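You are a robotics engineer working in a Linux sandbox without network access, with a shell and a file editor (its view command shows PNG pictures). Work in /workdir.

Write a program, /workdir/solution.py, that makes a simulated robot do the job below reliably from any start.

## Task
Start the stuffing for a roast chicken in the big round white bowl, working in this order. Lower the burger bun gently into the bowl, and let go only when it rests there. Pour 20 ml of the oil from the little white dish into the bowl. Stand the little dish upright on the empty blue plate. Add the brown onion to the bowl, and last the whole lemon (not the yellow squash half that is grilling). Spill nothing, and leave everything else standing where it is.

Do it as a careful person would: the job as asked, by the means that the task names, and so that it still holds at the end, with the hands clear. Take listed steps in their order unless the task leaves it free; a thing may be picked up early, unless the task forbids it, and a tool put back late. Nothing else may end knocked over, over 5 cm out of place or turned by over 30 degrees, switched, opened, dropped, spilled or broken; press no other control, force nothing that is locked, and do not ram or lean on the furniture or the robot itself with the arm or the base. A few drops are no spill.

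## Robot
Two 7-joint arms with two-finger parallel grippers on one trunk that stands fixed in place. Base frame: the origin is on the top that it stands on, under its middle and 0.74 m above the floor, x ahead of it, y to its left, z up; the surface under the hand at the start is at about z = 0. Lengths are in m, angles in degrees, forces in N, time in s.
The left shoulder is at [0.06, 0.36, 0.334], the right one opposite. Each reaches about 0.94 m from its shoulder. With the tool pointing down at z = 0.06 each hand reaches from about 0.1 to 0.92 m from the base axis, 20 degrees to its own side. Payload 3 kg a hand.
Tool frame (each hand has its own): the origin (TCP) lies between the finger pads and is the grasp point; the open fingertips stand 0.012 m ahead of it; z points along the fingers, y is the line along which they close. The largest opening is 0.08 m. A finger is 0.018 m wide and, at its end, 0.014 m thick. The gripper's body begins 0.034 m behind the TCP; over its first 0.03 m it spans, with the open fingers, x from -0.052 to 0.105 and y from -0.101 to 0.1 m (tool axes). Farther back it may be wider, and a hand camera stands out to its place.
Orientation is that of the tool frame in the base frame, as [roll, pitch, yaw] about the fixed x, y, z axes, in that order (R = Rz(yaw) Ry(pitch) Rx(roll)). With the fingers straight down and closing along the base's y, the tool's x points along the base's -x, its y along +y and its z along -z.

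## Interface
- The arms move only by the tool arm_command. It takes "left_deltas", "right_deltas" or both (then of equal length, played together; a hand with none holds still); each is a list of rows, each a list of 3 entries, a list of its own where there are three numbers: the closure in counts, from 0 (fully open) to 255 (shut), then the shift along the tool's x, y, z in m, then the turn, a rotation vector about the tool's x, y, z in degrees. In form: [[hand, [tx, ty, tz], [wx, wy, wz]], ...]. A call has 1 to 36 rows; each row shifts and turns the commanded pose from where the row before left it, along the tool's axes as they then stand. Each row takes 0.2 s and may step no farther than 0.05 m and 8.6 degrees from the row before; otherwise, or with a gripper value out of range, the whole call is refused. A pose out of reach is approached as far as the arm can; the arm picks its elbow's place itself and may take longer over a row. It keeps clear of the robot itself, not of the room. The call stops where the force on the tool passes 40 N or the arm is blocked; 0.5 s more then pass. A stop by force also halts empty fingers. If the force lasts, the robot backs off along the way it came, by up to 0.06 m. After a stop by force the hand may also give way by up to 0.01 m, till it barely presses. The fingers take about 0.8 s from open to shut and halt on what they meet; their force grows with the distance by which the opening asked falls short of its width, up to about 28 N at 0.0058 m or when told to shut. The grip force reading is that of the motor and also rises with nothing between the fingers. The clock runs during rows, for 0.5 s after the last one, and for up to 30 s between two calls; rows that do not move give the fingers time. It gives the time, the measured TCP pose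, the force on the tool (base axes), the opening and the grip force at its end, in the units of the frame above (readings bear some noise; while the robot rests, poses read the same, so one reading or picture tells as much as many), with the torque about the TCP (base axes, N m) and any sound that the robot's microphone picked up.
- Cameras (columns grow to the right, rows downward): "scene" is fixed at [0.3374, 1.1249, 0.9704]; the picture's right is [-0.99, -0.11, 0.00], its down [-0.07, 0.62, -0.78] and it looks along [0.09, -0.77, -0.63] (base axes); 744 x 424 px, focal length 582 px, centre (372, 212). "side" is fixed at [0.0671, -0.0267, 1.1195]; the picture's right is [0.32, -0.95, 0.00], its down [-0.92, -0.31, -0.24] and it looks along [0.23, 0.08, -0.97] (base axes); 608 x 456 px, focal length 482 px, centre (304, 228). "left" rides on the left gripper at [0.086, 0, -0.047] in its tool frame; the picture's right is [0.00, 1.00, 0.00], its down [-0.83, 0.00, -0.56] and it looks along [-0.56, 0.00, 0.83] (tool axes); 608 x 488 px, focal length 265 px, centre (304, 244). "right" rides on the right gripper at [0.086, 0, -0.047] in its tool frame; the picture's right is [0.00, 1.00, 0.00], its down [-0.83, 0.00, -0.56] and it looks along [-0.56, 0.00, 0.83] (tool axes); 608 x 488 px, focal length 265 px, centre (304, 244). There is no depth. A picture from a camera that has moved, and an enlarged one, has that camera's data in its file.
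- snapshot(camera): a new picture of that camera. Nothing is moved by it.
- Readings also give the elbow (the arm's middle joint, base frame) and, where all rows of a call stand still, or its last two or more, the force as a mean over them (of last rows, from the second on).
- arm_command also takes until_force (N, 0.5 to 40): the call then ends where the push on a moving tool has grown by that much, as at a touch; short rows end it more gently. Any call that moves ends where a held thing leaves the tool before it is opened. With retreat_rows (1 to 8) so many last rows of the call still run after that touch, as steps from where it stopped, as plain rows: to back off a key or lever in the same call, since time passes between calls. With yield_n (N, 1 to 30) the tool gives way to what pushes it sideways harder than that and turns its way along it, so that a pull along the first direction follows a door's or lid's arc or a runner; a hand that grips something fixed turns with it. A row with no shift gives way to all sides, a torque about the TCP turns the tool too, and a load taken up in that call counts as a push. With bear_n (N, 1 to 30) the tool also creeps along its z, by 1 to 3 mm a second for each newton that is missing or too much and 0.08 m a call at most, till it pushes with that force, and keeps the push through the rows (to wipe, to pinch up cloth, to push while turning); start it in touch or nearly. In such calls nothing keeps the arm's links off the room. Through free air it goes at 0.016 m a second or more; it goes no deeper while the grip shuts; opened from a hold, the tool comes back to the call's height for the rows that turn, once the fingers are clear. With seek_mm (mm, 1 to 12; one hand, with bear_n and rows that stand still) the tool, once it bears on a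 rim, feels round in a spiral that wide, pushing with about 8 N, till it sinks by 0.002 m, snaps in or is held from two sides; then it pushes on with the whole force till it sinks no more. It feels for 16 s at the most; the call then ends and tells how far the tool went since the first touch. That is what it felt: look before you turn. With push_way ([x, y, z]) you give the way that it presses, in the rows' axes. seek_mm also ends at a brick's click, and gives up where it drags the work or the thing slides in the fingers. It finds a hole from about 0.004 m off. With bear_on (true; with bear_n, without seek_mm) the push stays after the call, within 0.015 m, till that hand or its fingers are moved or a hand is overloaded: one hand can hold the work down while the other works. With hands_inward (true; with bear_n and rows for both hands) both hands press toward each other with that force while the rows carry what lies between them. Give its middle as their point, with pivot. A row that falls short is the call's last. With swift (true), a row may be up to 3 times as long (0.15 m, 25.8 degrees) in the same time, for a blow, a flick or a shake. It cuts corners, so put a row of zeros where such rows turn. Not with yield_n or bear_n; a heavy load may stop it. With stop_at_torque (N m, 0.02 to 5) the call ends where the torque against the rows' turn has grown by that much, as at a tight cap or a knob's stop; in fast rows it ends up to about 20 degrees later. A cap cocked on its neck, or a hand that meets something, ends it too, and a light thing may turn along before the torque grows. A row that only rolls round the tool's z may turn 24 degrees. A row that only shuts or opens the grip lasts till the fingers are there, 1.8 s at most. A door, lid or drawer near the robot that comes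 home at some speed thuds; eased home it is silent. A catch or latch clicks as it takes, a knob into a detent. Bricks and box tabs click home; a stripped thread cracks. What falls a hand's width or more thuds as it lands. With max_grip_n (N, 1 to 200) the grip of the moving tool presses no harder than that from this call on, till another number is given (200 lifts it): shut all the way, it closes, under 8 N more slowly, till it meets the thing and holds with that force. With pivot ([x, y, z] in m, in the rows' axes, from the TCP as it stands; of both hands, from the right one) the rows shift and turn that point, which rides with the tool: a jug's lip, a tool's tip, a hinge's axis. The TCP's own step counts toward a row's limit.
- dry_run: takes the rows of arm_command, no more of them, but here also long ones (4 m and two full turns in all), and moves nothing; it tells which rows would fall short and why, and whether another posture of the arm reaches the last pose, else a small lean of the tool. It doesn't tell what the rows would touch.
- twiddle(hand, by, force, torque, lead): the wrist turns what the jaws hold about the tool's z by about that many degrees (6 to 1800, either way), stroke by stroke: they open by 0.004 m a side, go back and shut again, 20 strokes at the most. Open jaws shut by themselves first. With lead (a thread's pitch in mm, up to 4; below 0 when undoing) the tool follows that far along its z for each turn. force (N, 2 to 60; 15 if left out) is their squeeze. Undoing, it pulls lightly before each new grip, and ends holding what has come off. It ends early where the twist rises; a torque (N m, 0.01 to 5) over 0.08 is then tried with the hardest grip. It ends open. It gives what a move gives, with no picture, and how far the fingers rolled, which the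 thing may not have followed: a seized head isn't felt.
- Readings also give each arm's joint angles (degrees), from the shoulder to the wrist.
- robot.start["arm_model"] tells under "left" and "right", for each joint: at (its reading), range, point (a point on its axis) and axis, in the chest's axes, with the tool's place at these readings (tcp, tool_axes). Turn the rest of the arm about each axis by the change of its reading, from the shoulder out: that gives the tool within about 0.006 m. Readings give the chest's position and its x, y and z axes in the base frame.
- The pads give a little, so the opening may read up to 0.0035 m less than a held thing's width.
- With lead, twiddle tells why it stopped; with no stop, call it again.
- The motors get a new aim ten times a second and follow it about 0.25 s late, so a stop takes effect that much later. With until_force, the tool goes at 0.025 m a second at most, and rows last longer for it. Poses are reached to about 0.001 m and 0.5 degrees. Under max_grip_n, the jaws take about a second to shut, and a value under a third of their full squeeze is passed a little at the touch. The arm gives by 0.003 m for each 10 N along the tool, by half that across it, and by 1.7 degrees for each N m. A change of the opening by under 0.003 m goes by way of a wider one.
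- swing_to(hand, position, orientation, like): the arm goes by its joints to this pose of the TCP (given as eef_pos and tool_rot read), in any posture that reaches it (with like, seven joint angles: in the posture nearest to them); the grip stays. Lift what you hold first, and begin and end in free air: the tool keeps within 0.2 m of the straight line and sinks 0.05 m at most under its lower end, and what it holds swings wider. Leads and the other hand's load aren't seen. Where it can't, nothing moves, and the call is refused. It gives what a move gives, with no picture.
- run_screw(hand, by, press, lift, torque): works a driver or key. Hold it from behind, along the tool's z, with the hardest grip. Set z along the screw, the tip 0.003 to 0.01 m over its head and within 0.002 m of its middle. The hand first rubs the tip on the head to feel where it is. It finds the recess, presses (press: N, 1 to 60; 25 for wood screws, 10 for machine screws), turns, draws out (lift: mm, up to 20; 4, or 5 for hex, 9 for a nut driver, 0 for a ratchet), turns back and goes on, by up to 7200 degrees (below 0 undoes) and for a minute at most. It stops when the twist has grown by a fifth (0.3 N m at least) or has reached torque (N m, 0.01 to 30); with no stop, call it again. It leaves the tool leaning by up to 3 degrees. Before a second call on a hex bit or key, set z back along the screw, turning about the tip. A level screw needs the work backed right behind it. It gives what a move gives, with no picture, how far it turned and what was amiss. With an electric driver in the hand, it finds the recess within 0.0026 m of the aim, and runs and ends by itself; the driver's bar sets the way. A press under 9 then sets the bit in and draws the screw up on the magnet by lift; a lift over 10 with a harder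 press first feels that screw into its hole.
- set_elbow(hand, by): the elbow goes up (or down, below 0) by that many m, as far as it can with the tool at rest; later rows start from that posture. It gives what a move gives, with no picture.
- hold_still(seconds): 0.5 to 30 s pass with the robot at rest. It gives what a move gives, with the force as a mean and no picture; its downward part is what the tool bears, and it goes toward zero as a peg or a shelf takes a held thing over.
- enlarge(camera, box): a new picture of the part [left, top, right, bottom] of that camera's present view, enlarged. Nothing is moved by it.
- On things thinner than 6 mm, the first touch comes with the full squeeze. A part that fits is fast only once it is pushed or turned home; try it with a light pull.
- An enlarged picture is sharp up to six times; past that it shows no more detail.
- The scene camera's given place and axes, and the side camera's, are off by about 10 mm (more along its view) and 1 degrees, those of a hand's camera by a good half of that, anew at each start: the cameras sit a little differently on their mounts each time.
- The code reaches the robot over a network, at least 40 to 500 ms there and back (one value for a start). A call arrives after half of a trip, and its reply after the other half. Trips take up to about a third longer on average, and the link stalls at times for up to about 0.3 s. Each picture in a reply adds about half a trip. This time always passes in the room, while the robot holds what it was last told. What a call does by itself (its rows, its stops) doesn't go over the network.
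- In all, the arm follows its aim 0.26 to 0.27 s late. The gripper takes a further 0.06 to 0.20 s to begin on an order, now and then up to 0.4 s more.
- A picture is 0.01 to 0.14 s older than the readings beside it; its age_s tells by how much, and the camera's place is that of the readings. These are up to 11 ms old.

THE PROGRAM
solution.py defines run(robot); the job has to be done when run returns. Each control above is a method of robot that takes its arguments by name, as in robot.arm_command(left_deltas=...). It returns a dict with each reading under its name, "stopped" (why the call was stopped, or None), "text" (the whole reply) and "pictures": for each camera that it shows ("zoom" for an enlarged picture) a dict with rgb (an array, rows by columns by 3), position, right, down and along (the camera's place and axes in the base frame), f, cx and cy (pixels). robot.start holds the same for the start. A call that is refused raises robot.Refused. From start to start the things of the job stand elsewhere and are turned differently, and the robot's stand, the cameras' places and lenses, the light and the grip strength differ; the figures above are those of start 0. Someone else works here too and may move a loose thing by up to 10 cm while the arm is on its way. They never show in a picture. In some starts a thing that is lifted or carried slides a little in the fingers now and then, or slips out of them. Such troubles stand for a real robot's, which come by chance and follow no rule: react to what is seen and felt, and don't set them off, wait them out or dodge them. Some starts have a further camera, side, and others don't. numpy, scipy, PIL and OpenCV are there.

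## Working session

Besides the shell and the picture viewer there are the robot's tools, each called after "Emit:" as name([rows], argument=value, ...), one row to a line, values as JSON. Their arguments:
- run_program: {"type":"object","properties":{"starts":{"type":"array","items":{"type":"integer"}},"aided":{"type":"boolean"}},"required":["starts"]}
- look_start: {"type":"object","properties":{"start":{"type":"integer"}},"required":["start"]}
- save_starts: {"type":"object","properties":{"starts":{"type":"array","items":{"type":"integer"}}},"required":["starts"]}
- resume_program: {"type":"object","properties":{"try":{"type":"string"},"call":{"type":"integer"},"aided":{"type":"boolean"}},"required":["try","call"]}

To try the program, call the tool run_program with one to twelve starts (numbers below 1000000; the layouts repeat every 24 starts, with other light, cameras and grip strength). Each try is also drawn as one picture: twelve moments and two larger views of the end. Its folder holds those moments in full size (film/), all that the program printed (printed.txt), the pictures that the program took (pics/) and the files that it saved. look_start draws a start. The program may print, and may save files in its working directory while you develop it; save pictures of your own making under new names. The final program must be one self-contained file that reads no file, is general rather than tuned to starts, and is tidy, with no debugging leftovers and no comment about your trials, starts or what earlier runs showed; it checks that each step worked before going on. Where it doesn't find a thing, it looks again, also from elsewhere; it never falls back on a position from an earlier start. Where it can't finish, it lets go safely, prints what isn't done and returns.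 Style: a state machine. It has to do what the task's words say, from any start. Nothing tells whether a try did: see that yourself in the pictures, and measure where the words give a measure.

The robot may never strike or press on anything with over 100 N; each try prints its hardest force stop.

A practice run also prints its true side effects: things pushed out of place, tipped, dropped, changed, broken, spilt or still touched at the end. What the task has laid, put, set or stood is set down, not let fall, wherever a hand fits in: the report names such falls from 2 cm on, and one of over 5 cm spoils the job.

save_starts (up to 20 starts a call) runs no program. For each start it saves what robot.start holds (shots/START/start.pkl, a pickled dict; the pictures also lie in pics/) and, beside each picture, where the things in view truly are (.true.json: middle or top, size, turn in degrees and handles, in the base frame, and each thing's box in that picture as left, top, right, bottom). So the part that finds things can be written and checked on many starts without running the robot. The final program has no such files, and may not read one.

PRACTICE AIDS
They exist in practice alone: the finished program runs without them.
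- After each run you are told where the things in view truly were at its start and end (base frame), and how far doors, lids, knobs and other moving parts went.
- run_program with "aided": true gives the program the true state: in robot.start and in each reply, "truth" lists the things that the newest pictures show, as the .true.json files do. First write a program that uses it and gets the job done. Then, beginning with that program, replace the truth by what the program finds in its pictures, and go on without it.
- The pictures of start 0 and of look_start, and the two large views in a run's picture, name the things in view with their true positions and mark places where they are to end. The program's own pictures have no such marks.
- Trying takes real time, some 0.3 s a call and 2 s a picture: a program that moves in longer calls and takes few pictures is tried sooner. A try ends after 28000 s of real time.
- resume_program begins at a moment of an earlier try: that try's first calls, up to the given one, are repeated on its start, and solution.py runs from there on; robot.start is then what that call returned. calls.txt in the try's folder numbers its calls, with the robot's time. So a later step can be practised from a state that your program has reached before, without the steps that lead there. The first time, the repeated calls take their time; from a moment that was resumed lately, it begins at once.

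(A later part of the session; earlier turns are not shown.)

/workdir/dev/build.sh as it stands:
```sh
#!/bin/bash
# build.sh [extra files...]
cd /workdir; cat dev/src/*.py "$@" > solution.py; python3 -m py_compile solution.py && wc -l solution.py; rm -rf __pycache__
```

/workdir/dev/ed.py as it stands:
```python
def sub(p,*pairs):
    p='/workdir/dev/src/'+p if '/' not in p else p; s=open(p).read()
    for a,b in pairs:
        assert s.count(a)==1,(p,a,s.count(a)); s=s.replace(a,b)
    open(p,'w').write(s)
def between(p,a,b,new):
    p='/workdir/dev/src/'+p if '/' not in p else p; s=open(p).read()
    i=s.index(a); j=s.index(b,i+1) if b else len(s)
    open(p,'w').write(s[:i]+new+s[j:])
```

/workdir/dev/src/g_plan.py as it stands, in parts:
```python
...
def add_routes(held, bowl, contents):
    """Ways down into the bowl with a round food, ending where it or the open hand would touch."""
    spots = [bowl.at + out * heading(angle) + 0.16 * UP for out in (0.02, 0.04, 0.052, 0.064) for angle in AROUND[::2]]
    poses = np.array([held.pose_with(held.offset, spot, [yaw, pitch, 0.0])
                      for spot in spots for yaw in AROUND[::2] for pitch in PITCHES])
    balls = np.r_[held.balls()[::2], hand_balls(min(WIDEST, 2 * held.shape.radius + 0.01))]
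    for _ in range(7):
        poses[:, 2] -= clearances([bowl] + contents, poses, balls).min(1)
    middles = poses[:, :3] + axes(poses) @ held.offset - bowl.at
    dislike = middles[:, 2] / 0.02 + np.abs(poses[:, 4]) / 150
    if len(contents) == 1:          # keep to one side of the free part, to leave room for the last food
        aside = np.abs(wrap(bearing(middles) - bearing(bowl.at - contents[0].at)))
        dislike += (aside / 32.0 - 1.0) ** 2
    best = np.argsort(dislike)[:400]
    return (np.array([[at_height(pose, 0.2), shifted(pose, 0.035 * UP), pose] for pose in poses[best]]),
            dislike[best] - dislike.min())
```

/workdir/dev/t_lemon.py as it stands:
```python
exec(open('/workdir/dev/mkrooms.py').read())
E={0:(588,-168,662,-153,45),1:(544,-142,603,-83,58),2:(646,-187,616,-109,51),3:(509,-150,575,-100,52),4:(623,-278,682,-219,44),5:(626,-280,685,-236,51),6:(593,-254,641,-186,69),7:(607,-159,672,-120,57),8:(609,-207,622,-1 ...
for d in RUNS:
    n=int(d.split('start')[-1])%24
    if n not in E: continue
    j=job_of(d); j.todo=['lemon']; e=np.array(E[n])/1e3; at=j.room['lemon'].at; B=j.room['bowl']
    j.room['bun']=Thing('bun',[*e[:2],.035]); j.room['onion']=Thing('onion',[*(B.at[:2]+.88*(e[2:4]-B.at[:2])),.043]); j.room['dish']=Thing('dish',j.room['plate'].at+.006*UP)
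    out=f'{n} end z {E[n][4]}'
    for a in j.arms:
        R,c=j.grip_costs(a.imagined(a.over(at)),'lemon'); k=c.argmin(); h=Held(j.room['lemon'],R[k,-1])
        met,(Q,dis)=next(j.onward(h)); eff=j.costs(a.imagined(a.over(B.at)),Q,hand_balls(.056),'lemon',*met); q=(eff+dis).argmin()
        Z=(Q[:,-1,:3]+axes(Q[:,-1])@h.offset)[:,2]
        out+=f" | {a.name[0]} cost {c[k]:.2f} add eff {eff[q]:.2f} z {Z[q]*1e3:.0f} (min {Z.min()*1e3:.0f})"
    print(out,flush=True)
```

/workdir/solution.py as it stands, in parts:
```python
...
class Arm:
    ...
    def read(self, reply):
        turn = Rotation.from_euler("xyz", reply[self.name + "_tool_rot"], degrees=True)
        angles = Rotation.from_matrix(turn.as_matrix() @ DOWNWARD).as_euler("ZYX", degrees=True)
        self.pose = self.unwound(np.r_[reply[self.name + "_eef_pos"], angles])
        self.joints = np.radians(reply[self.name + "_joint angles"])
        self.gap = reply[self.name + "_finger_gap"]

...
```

```bash
cd /workdir && python3 - <<'EOF'
exec(open('/workdir/dev/ed.py').read())
sub('g_plan.py',
('''    dislike = middles[:, 2] / 0.02 + np.abs(poses[:, 4]) / 150''','''    dislike = middles[:, 2] / 0.011 + np.abs(poses[:, 4]) / 150'''),
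('''        dislike += (aside / 32.0 - 1.0) ** 2''','''        dislike += 2 * (aside / 32.0 - 1.0) ** 2'''))
EOF
dev/build.sh; export OMP_NUM_THREADS=1; python3 dev/t_lemon.py > /tmp/l.txt & python3 dev/t_onion.py onion | sed 's/ J\[[^]]*\]//g' | tr '\n' ';'; wait; echo; cat /tmp/l.txt; awk 'length>120' solution.py
```

```text
1430 solution.py
 0 (242,367) |l 1.08 y70 p42 |r 0.75 y-40 p32; 1 (330,433) |l 0.76 y-90 p42 |r 0.92 y-120 p32; 2 (267,340) |l 0.96 y-70 p42 |r 0.53 y-60 p42; 3 (258,412) |l 0.96 y-70 p42 |r 1.12 y120 p-22; 4 (269,253) |l 1.53 y70 p42 |r 0.42 y-140 p42; 5 (281,341) |l 1.10 y-50 p42 |r 0.31 y-50 p42; 6 (209,236) |l 0.97 y-30 p42 |r 0.33 y-30 p42; 7 (228,369) |l 1.05 y-40 p42 |r 0.36 y-50 p42; 8 (260,408) |l 1.32 y-70 p42 |r 1.11 y110 p-22; 9 (316,357) |l 0.82 y90 p42 |r 1.12 y-40 p32;10 (311,333) |l 0.65 y90 p42 |r 1.39 y-90 p0;11 (236,319) |l 1.15 y-30 p42 |r 0.29 y-30 p42;12 (282,241) |l 2.60 y140 p-22 |r 1.25 y-90 p-22;13 (171,228) |l 1.04 y-60 p42 |r 0.44 y-10 p42;14 (277,339) |l 1.10 y-50 p42 |r 0.31 y-50 p42;15 (337,421) |l 0.75 y110 p42 |r 1.13 y60 p-22;16 (196,228) |l 1.35 y-110 p42 |r 1.05 y-130 p32;17 (227,300) |l 1.74 y-60 p42 |r 0.38 y-50 p42;18 (251,391) |l 0.69 y-40 p42 |r 0.34 y-50 p42;19 (231,264) |l 3.34 y-40 p42 |r 0.30 y-40 p42;20 (245,271) |l 0.83 y-50 p42 |r 0.40 y-50 p42;21 (214,353) |l 0.96 y-40 p42 |r 0.37 y-40 p42;22 (242,184) |l 0.91 y-20 p42 |r 0.29 y-20 p42;23 (231,323) |l 1.33 y60 p42 |r 0.71 y-10 p32;
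0 end z 45 | l cost 0.73 add eff 0.25 z 66 (min 63) | r cost 0.70 add eff 0.18 z 60 (min 60)
1 end z 58 | l cost 0.58 add eff 0.19 z 61 (min 61) | r cost 0.37 add eff 0.06 z 61 (min 61)
2 end z 51 | l cost 0.31 add eff 0.05 z 60 (min 60) | r cost 0.58 add eff 0.04 z 60 (min 59)
3 end z 52 | l cost 0.39 add eff 0.01 z 63 (min 63) | r cost 0.55 add eff 0.07 z 63 (min 62)
4 end z 44 | l cost 1.24 add eff 0.06 z 72 (min 61) | r cost 0.45 add eff 0.16 z 61 (min 61)
5 end z 51 | l cost 0.26 add eff 0.06 z 60 (min 60) | r cost 0.56 add eff 0.05 z 60 (min 59)
6 end z 69 | l cost 0.79 add eff 0.06 z 68 (min 62) | r cost 0.56 add eff 0.08 z 59 (min 59)
7 end z 57 | l cost 0.43 add eff 0.22 z 65 (min 65) | r cost 0.39 add eff 0.06 z 65 (min 65)
8 end z 46 | l cost 0.48 add eff 0.28 z 61 (min 61) | r cost 0.50 add eff 0.03 z 61 (min 61)
9 end z 44 | l cost 1.19 add eff 0.02 z 72 (min 59) | r cost 0.36 add eff 0.06 z 61 (min 61)
10 end z 48 | l cost 0.36 add eff 0.10 z 63 (min 63) | r cost 0.58 add eff 0.08 z 60 (min 60)
11 end z 54 | l cost 0.36 add eff 0.06 z 64 (min 62) | r cost 0.57 add eff 0.09 z 62 (min 62)
```

```bash
cd /workdir; (OMP_NUM_THREADS=1 nohup python3 dev/measure.py '/workdir/runs/046_*' > /tmp/m046.txt 2>&1 &) ; sleep 3; dev/build.sh dev/dbg.py
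```

```text
1518 solution.py
```

Emit:
run_program(starts=[1225,1250,1275,1425,375], aided=true)

```text
start 1225: the program ran to its end; ended at 366 s after 165 calls; force stops 0; side effects: none; picture: runs/049_start1225/film.png
truly, at the start (base frame, m): burger bun middle [0.37, 0.178, 0.138]; white vegetable bowl middle [0.572, -0.127, 0.033], turned -1.0 degrees; white oil dish middle [0.254, -0.199, 0.015], turned -41.0 degrees; blue meat plate middle [0.63, 0.16, 0.013], turned -90.0 degrees; onion middle [0.329, 0.43, 0.039], turned -18.0 degrees; lemon middle [0.255, 0.077, 0.029]; yellow squash half middle [0.537, 0.43, 0.209], turned -90.0 degrees; thick chicken breast middle [0.608, 0.535, 0.216]; lid middle [0.7, -0.48, 0.282], turned -70.0 degrees; cast iron grate middle [0.615, 0.632, 0.193], turned -85.0 degrees; chicken strip middle [0.598, 0.658, 0.206]; barbecue sauce bottle flip lid middle [0.43, -0.49, 0.2], turned to -0.0 degrees (shut 0.0, open 150.0); pepper mill middle [0.72, -0.4, 0.09], turned -90.0 degrees; salt shaker middle [0.63, -0.39, 0.044], turned -90.0 degrees; drink can middle [0.37, 0.18, 0.058], turned -90.0 degrees; olive oil bottle middle [0.7, -0.48, 0.144], turned -70.0 degrees
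truly, at the end (base frame, m): burger bun middle [0.543, -0.142, 0.035]; white vegetable bowl middle [0.572, -0.125, 0.033], turned 0.0 degrees; white oil dish middle [0.633, 0.161, 0.021], turned -111.0 degrees; blue meat plate middle [0.63, 0.16, 0.013], turned -90.0 degrees; onion middle [0.606, -0.085, 0.052], turned -65.0 degrees; lemon middle [0.619, -0.157, 0.053]; thick chicken breast middle [0.608, 0.535, 0.216]; yellow squash half middle [0.537, 0.43, 0.209], turned -90.0 degrees; barbecue sauce bottle flip lid middle [0.43, -0.49, 0.2], turned to -0.0 degrees (shut 0.0, open 150.0); chicken strip middle [0.598, 0.658, 0.206]; cast iron grate middle [0.615, 0.632, 0.193], turned -85.0 degrees; lid middle [0.7, -0.48, 0.282], turned -70.0 degrees; flat chicken breast middle [0.616, 0.741, 0.21]; courgette piece middle [0.533, 0.811, 0.21], turned -96.0 degrees; gas grill middle [0.615, 0.632, 0.103], turned -85.0 degrees; courgette piece middle [0.589, 0.819, 0.212], turned -82.0 degrees
truly, parts that move: barbecue sauce bottle flip lid turns from 0 (shut) to 150 (open) degrees: -0 at the start, -0 to -0 on the way, -0 at the end; dial turns from 0 (shut) to 355 (open) degrees: 0 at the start, 0 to 0 on the way, 0 at the end
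All steps are done. setbacks 0

start 1250: the program ran to its end; ended at 389 s after 171 calls; force stops 0; side effects: none; picture: runs/049_start1250/film.png
truly, at the start (base frame, m): burger bun middle [0.32, 0.128, 0.138]; white vegetable bowl middle [0.626, -0.164, 0.033], turned 178.0 degrees; white oil dish middle [0.222, -0.315, 0.015], turned -29.0 degrees; blue meat plate middle [0.58, 0.11, 0.013], turned -90.0 degrees; onion middle [0.268, 0.339, 0.039], turned -70.0 degrees; lemon middle [0.401, -0.211, 0.029]; yellow squash half middle [0.487, 0.38, 0.209], turned -90.0 degrees; barbecue sauce bottle flip lid middle [0.38, -0.54, 0.2], turned to -0.0 degrees (shut 0.0, open 150.0); thick chicken breast middle [0.558, 0.485, 0.216]; lid middle [0.65, -0.53, 0.282], turned -70.0 degrees; salt shaker middle [0.58, -0.44, 0.044], turned -90.0 degrees; pepper mill middle [0.67, -0.45, 0.09], turned -90.0 degrees; barbecue sauce bottle middle [0.38, -0.54, 0.098], turned -10.0 degrees; drink can middle [0.32, 0.13, 0.058], turned -90.0 degrees; dial middle [0.5, -0.53, 0.048], turned to 0.0 degrees (shut 0.0, open 355.0); olive oil bottle middle [0.65, -0.53, 0.144], turned -70.0 degrees
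truly, at the end (base frame, m): burger bun middle [0.646, -0.187, 0.035]; white vegetable bowl middle [0.623, -0.162, 0.033], turned 179.0 degrees; white oil dish middle [0.581, 0.11, 0.021], turned 156.0 degrees; blue meat plate middle [0.58, 0.11, 0.013], turned -90.0 degrees; onion middle [0.614, -0.117, 0.05], turned 65.0 degrees; lemon middle [0.569, -0.156, 0.044]; thick chicken breast middle [0.558, 0.485, 0.216]; chicken strip middle [0.549, 0.608, 0.206]; lid middle [0.65, -0.53, 0.282], turned -70.0 degrees; cast iron grate middle [0.565, 0.582, 0.193], turned -85.0 degrees; barbecue sauce bottle flip lid middle [0.38, -0.54, 0.2], turned to -0.0 degrees (shut 0.0, open 150.0); yellow squash half middle [0.487, 0.38, 0.209], turned -90.0 degrees; flat chicken breast middle [0.566, 0.691, 0.21]; courgette piece middle [0.483, 0.761, 0.21], turned -96.0 degrees; courgette piece middle [0.539, 0.769, 0.212], turned -82.0 degrees; gas grill middle [0.565, 0.582, 0.103], turned -85.0 degrees
truly, parts that move: barbecue sauce bottle flip lid turns from 0 (shut) to 150 (open) degrees: -0 at the start, -0 to -0 on the way, -0 at the end; dial turns from 0 (shut) to 355 (open) degrees: 0 at the start, 0 to 0 on the way, 0 at the end
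All steps are done. setbacks 0

start 1275: the program ran to its end; ended at 366 s after 161 calls; force stops 0; side effects: none; picture: runs/049_start1275/film.png
truly, at the start (base frame, m): burger bun middle [0.32, 0.178, 0.138]; white vegetable bowl middle [0.532, -0.129, 0.033], turned 9.0 degrees; white oil dish middle [0.274, -0.183, 0.015], turned 156.0 degrees; blue meat plate middle [0.58, 0.16, 0.013], turned -90.0 degrees; onion middle [0.257, 0.411, 0.039], turned -143.0 degrees; lemon middle [0.197, -0.06, 0.029]; yellow squash half middle [0.487, 0.43, 0.209], turned -90.0 degrees; thick chicken breast middle [0.558, 0.535, 0.216]; drink can middle [0.32, 0.18, 0.058], turned -90.0 degrees; pepper mill middle [0.67, -0.4, 0.09], turned -90.0 degrees; salt shaker middle [0.58, -0.39, 0.044], turned -90.0 degrees; cast iron grate middle [0.565, 0.632, 0.193], turned -85.0 degrees; olive oil bottle middle [0.65, -0.48, 0.144], turned -70.0 degrees; short tongs middle [0.818, 0.254, 0.019], turned 175.0 degrees; chicken strip middle [0.548, 0.658, 0.206]; foil drip pan middle [0.57, 0.57, 0.046], turned -85.0 degrees
truly, at the end (base frame, m): burger bun middle [0.509, -0.148, 0.034]; white vegetable bowl middle [0.533, -0.129, 0.033], turned 8.0 degrees; white oil dish middle [0.581, 0.16, 0.021], turned 105.0 degrees; blue meat plate middle [0.58, 0.16, 0.013], turned -90.0 degrees; onion middle [0.589, -0.122, 0.051], turned 113.0 degrees; lemon middle [0.537, -0.072, 0.046]; thick chicken breast middle [0.558, 0.535, 0.216]; yellow squash half middle [0.487, 0.43, 0.209], turned -90.0 degrees; chicken strip middle [0.548, 0.658, 0.206]; cast iron grate middle [0.565, 0.632, 0.193], turned -85.0 degrees; lid middle [0.65, -0.48,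 0.282], turned -70.0 degrees; barbecue sauce bottle flip lid middle [0.38, -0.49, 0.2], turned to -0.0 degrees (shut 0.0, open 150.0); flat chicken breast middle [0.566, 0.741, 0.21]; gas grill middle [0.565, 0.632, 0.103], turned -85.0 degrees; courgette piece middle [0.483, 0.811, 0.21], turned -96.0 degrees; courgette piece middle [0.539, 0.819, 0.212], turned -82.0 degrees
truly, parts that move: barbecue sauce bottle flip lid turns from 0 (shut) to 150 (open) degrees: -0 at the start, -0 to -0 on the way, -0 at the end; dial turns from 0 (shut) to 355 (open) degrees: 0 at the start, 0 to 0 on the way, 0 at the end
All steps are done. setbacks 0

start 1425: the program ran to its end; ended at 334 s after 162 calls; force stops 0; side effects: none; picture: runs/049_start1425/film.png
truly, at the start (base frame, m): burger bun middle [0.37, 0.228, 0.138]; white vegetable bowl middle [0.667, -0.127, 0.033], turned 77.0 degrees; white oil dish middle [0.453, -0.092, 0.015], turned 133.0 degrees; blue meat plate middle [0.63, 0.21, 0.013], turned -90.0 degrees; onion middle [0.316, 0.357, 0.039], turned -98.0 degrees; lemon middle [0.258, 0.105, 0.029]; yellow squash half middle [0.537, 0.48, 0.209], turned -90.0 degrees; thick chicken breast middle [0.608, 0.585, 0.216]; lid middle [0.7, -0.43, 0.282], turned -70.0 degrees; drink can middle [0.37, 0.23, 0.058], turned -90.0 degrees; salt shaker middle [0.63, -0.34, 0.044], turned -90.0 degrees; pepper mill middle [0.72, -0.35, 0.09], turned -90.0 degrees; barbecue sauce bottle flip lid middle [0.43, -0.44, 0.2], turned to -0.0 degrees (shut 0.0, open 150.0); olive oil bottle middle [0.7, -0.43, 0.144], turned -70.0 degrees; cast iron grate middle [0.615, 0.682, 0.193], turned -85.0 degrees; dial middle [0.55,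 -0.43, 0.048], turned to 0.0 degrees (shut 0.0, open 355.0)
truly, at the end (base frame, m): burger bun middle [0.637, -0.139, 0.034]; white vegetable bowl middle [0.667, -0.127, 0.033], turned 77.0 degrees; white oil dish middle [0.631, 0.212, 0.021], turned -136.0 degrees; blue meat plate middle [0.63, 0.21, 0.013], turned -90.0 degrees; onion middle [0.703, -0.088, 0.052], turned 77.0 degrees; lemon middle [0.71, -0.164, 0.05]; yellow squash half middle [0.537, 0.48, 0.209], turned -90.0 degrees; thick chicken breast middle [0.608, 0.585, 0.216]; barbecue sauce bottle flip lid middle [0.43, -0.44, 0.2], turned to -0.0 degrees (shut 0.0, open 150.0); chicken strip middle [0.598, 0.708, 0.206]; cast iron grate middle [0.615, 0.682, 0.193], turned -85.0 degrees; lid middle [0.7, -0.43, 0.282], turned -70.0 degrees; flat chicken breast middle [0.616, 0.791, 0.21]; gas grill middle [0.615, 0.682, 0.103], turned -85.0 degrees; courgette piece middle [0.533, 0.861, 0.21], turned -96.0 degrees
truly, parts that move: barbecue sauce bottle flip lid turns from 0 (shut) to 150 (open) degrees: -0 at the start, -0 to -0 on the way, -0 at the end; dial turns from 0 (shut) to 355 (open) degrees: 0 at the start, 0 to 0 on the way, 0 at the end
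All steps are done. setbacks 0

start 375: the program ran to its end; ended at 328 s after 168 calls; force stops 0; side effects: none; picture: runs/049_start375/film.png
truly, at the start (base frame, m): burger bun middle [0.37, 0.228, 0.138]; white vegetable bowl middle [0.651, -0.12, 0.033], turned 163.0 degrees; white oil dish middle [0.285, -0.424, 0.015], turned 62.0 degrees; blue meat plate middle [0.63, 0.21, 0.013], turned -90.0 degrees; onion middle [0.338, 0.42, 0.039], turned -7.0 degrees; lemon middle [0.348, 0.143, 0.029]; yellow squash half middle [0.537, 0.48, 0.209], turned -90.0 degrees; drink can middle [0.37, 0.23, 0.058], turned -90.0 degrees; lid middle [0.7, -0.43, 0.282], turned -70.0 degrees; thick chicken breast middle [0.608, 0.585, 0.216]; salt shaker middle [0.63, -0.34, 0.044], turned -90.0 degrees; pepper mill middle [0.72, -0.35, 0.09], turned -90.0 degrees; barbecue sauce bottle flip lid middle [0.43, -0.44, 0.2], turned to -0.0 degrees (shut 0.0, open 150.0); olive oil bottle middle [0.7, -0.43, 0.144], turned -70.0 degrees; dial middle [0.55, -0.43, 0.048], turned to 0.0 degrees (shut 0.0, open 355.0); barbecue sauce bottle middle [0.43, -0.44, 0.098], turned -10.0 degrees
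truly, at the end (base frame, m): burger bun middle [0.62, -0.131, 0.035]; white vegetable bowl middle [0.651, -0.12, 0.033], turned 163.0 degrees; white oil dish middle [0.629, 0.21, 0.021], turned -150.0 degrees; blue meat plate middle [0.63, 0.21, 0.013], turned -90.0 degrees; onion middle [0.7, -0.117, 0.056], turned 44.0 degrees; lemon middle [0.662, -0.062, 0.049]; yellow squash half middle [0.537, 0.48, 0.209], turned -90.0 degrees; thick chicken breast middle [0.608, 0.585, 0.216]; barbecue sauce bottle flip lid middle [0.43, -0.44, 0.2], turned to -0.0 degrees (shut 0.0, open 150.0); chicken strip middle [0.598, 0.708, 0.206]; cast iron grate middle [0.615, 0.682, 0.193], turned -85.0 degrees; lid middle [0.7, -0.43, 0.282], turned -70.0 degrees; flat chicken breast middle [0.616, 0.791, 0.21]; gas grill middle [0.615, 0.682, 0.103], turned -85.0 degrees; courgette piece middle [0.533, 0.861, 0.21], turned -96.0 degrees
truly, parts that move: barbecue sauce bottle flip lid turns from 0 (shut) to 150 (open) degrees: -0 at the start, -0 to -0 on the way, -0 at the end; dial turns from 0 (shut) to 355 (open) degrees: 0 at the start, 0 to 0 on the way, 0 at the end
All steps are done. setbacks 0
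```

```bash
cd /workdir && dev/build.sh >/dev/null; for d in runs/049_* runs/048_*; do echo "${d#runs/}: DRY $(grep -c DRY $d/log.txt) can $(grep -c 'TRUTH drink' $d/log.txt) pours $(grep -c '== pour' $d/log.txt) J4max $(grep -o 'J([-0-9,]*)' $d/log.txt | cut -d, -f4 | sort -n | tail -1) oil $(grep '   oil' $d/log.txt | awk '{printf "%s ",$2; k=$4} END{print "keep",k}')"; done; sed -E 's/[0-9]{3}:standing //g; s/[0-9]{3}:z[0-9]+ t[0-9]+ ([0-9.]+)ml/\1/g; s/[0-9]{3}:z[0-9]+ //g; s/ \| / /g' /tmp/m046.txt
```

```text
049_start1225: DRY 0 can 0 pours 1 J4max 168 oil 27.6 None 34.8 36.9 34.8 35.6 37.3 33.4 33.0 53.7 14.0 14.4 14.0 15.4 13.2 keep 15.2
049_start1250: DRY 0 can 0 pours 1 J4max 127 oil 36.5 None 33.0 35.6 33.4 34.1 30.5 33.0 39.4 35.6 15.4 12.1 12.1 13.7 10.7 keep 13.7
049_start1275: DRY 0 can 0 pours 1 J4max 170 oil 27.3 None 35.2 36.1 34.8 34.5 33.0 33.4 33.4 52.9 12.6 12.6 12.6 13.4 10.4 keep 15.0
049_start1425: DRY 0 can 0 pours 1 J4max 164 oil None None 36.5 32.3 36.1 33.0 33.4 32.3 32.7 52.9 11.8 11.5 11.5 12.9 9.6 keep 14.5
049_start375: DRY 2 can 0 pours 1 J4max 163 oil None None 34.5 37.3 34.8 32.7 41.5 36.5 36.5 52.9 16.9 14.0 17.2 16.2 12.1 keep 14.6
048_start1250: DRY 0 can 1 pours 1 J4max 162 oil None None 34.1 35.2 34.5 32.7 29.1 33.0 39.0 25.5 14.0 11.5 11.5 13.2 10.1 keep 14.3
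048_start1275: DRY 40 can 0 pours 1 J4max 174 oil None None 35.6 35.6 34.8 34.5 37.3 37.3 37.3 53.3 13.2 13.2 13.2 14.0 11.2 keep 15.2
1200 35.6/36.5 34.5/34.1 30.2 33.4 33.4 t26 14.0 13.7 13.7
1225 35.2/36.9 34.8/35.2 36.9 33.4 33.0 t26 13.7 14.0 14.0
1250 34.1/35.6 34.5/33.4 34.5 33.0 38.6 t25 14.4 11.5 11.2
1275 34.8/35.6 34.8/34.5 33.0 33.4 33.4 t28 12.3 12.3 12.1
1300 35.2/34.8 34.8/34.1 36.9 32.7 32.7 t25 10.9 10.7 11.5
1325 33.4/37.7 33.7/35.6 39.0 33.4 33.7 t26 13.4 13.7 13.7
1350 35.2/35.2 34.5/34.1 29.1 33.4 33.4 t26 12.1 11.8 12.1
1375 36.1/33.7 35.6/33.4 29.4 33.0 32.7 t26 11.2 11.5 11.5
1400 34.8/37.3 35.2/34.8 37.7 32.7 32.7 t26 12.3 12.1 12.1
1425 36.5/31.9 36.5/33.4 41.5 32.7 32.3 t26 10.7 11.2 11.2
1450 35.2/36.9 35.6/34.8 39.4 33.0 37.3 t25 14.4 14.4 14.4
1475 35.6/36.5 34.8/36.9 28.7 33.0 33.0 t24 12.1 12.6 12.6
```

```bash
cd /workdir && dev/build.sh && cp solution.py dev/solution_final_candidate.py && grep -nE 'truth|open\(|pickle|_SPY|practice|trial' solution.py; md5sum solution.py
```

```text
1430 solution.py
1f6302e976160ff1fc0853a0a6a24396  solution.py
```

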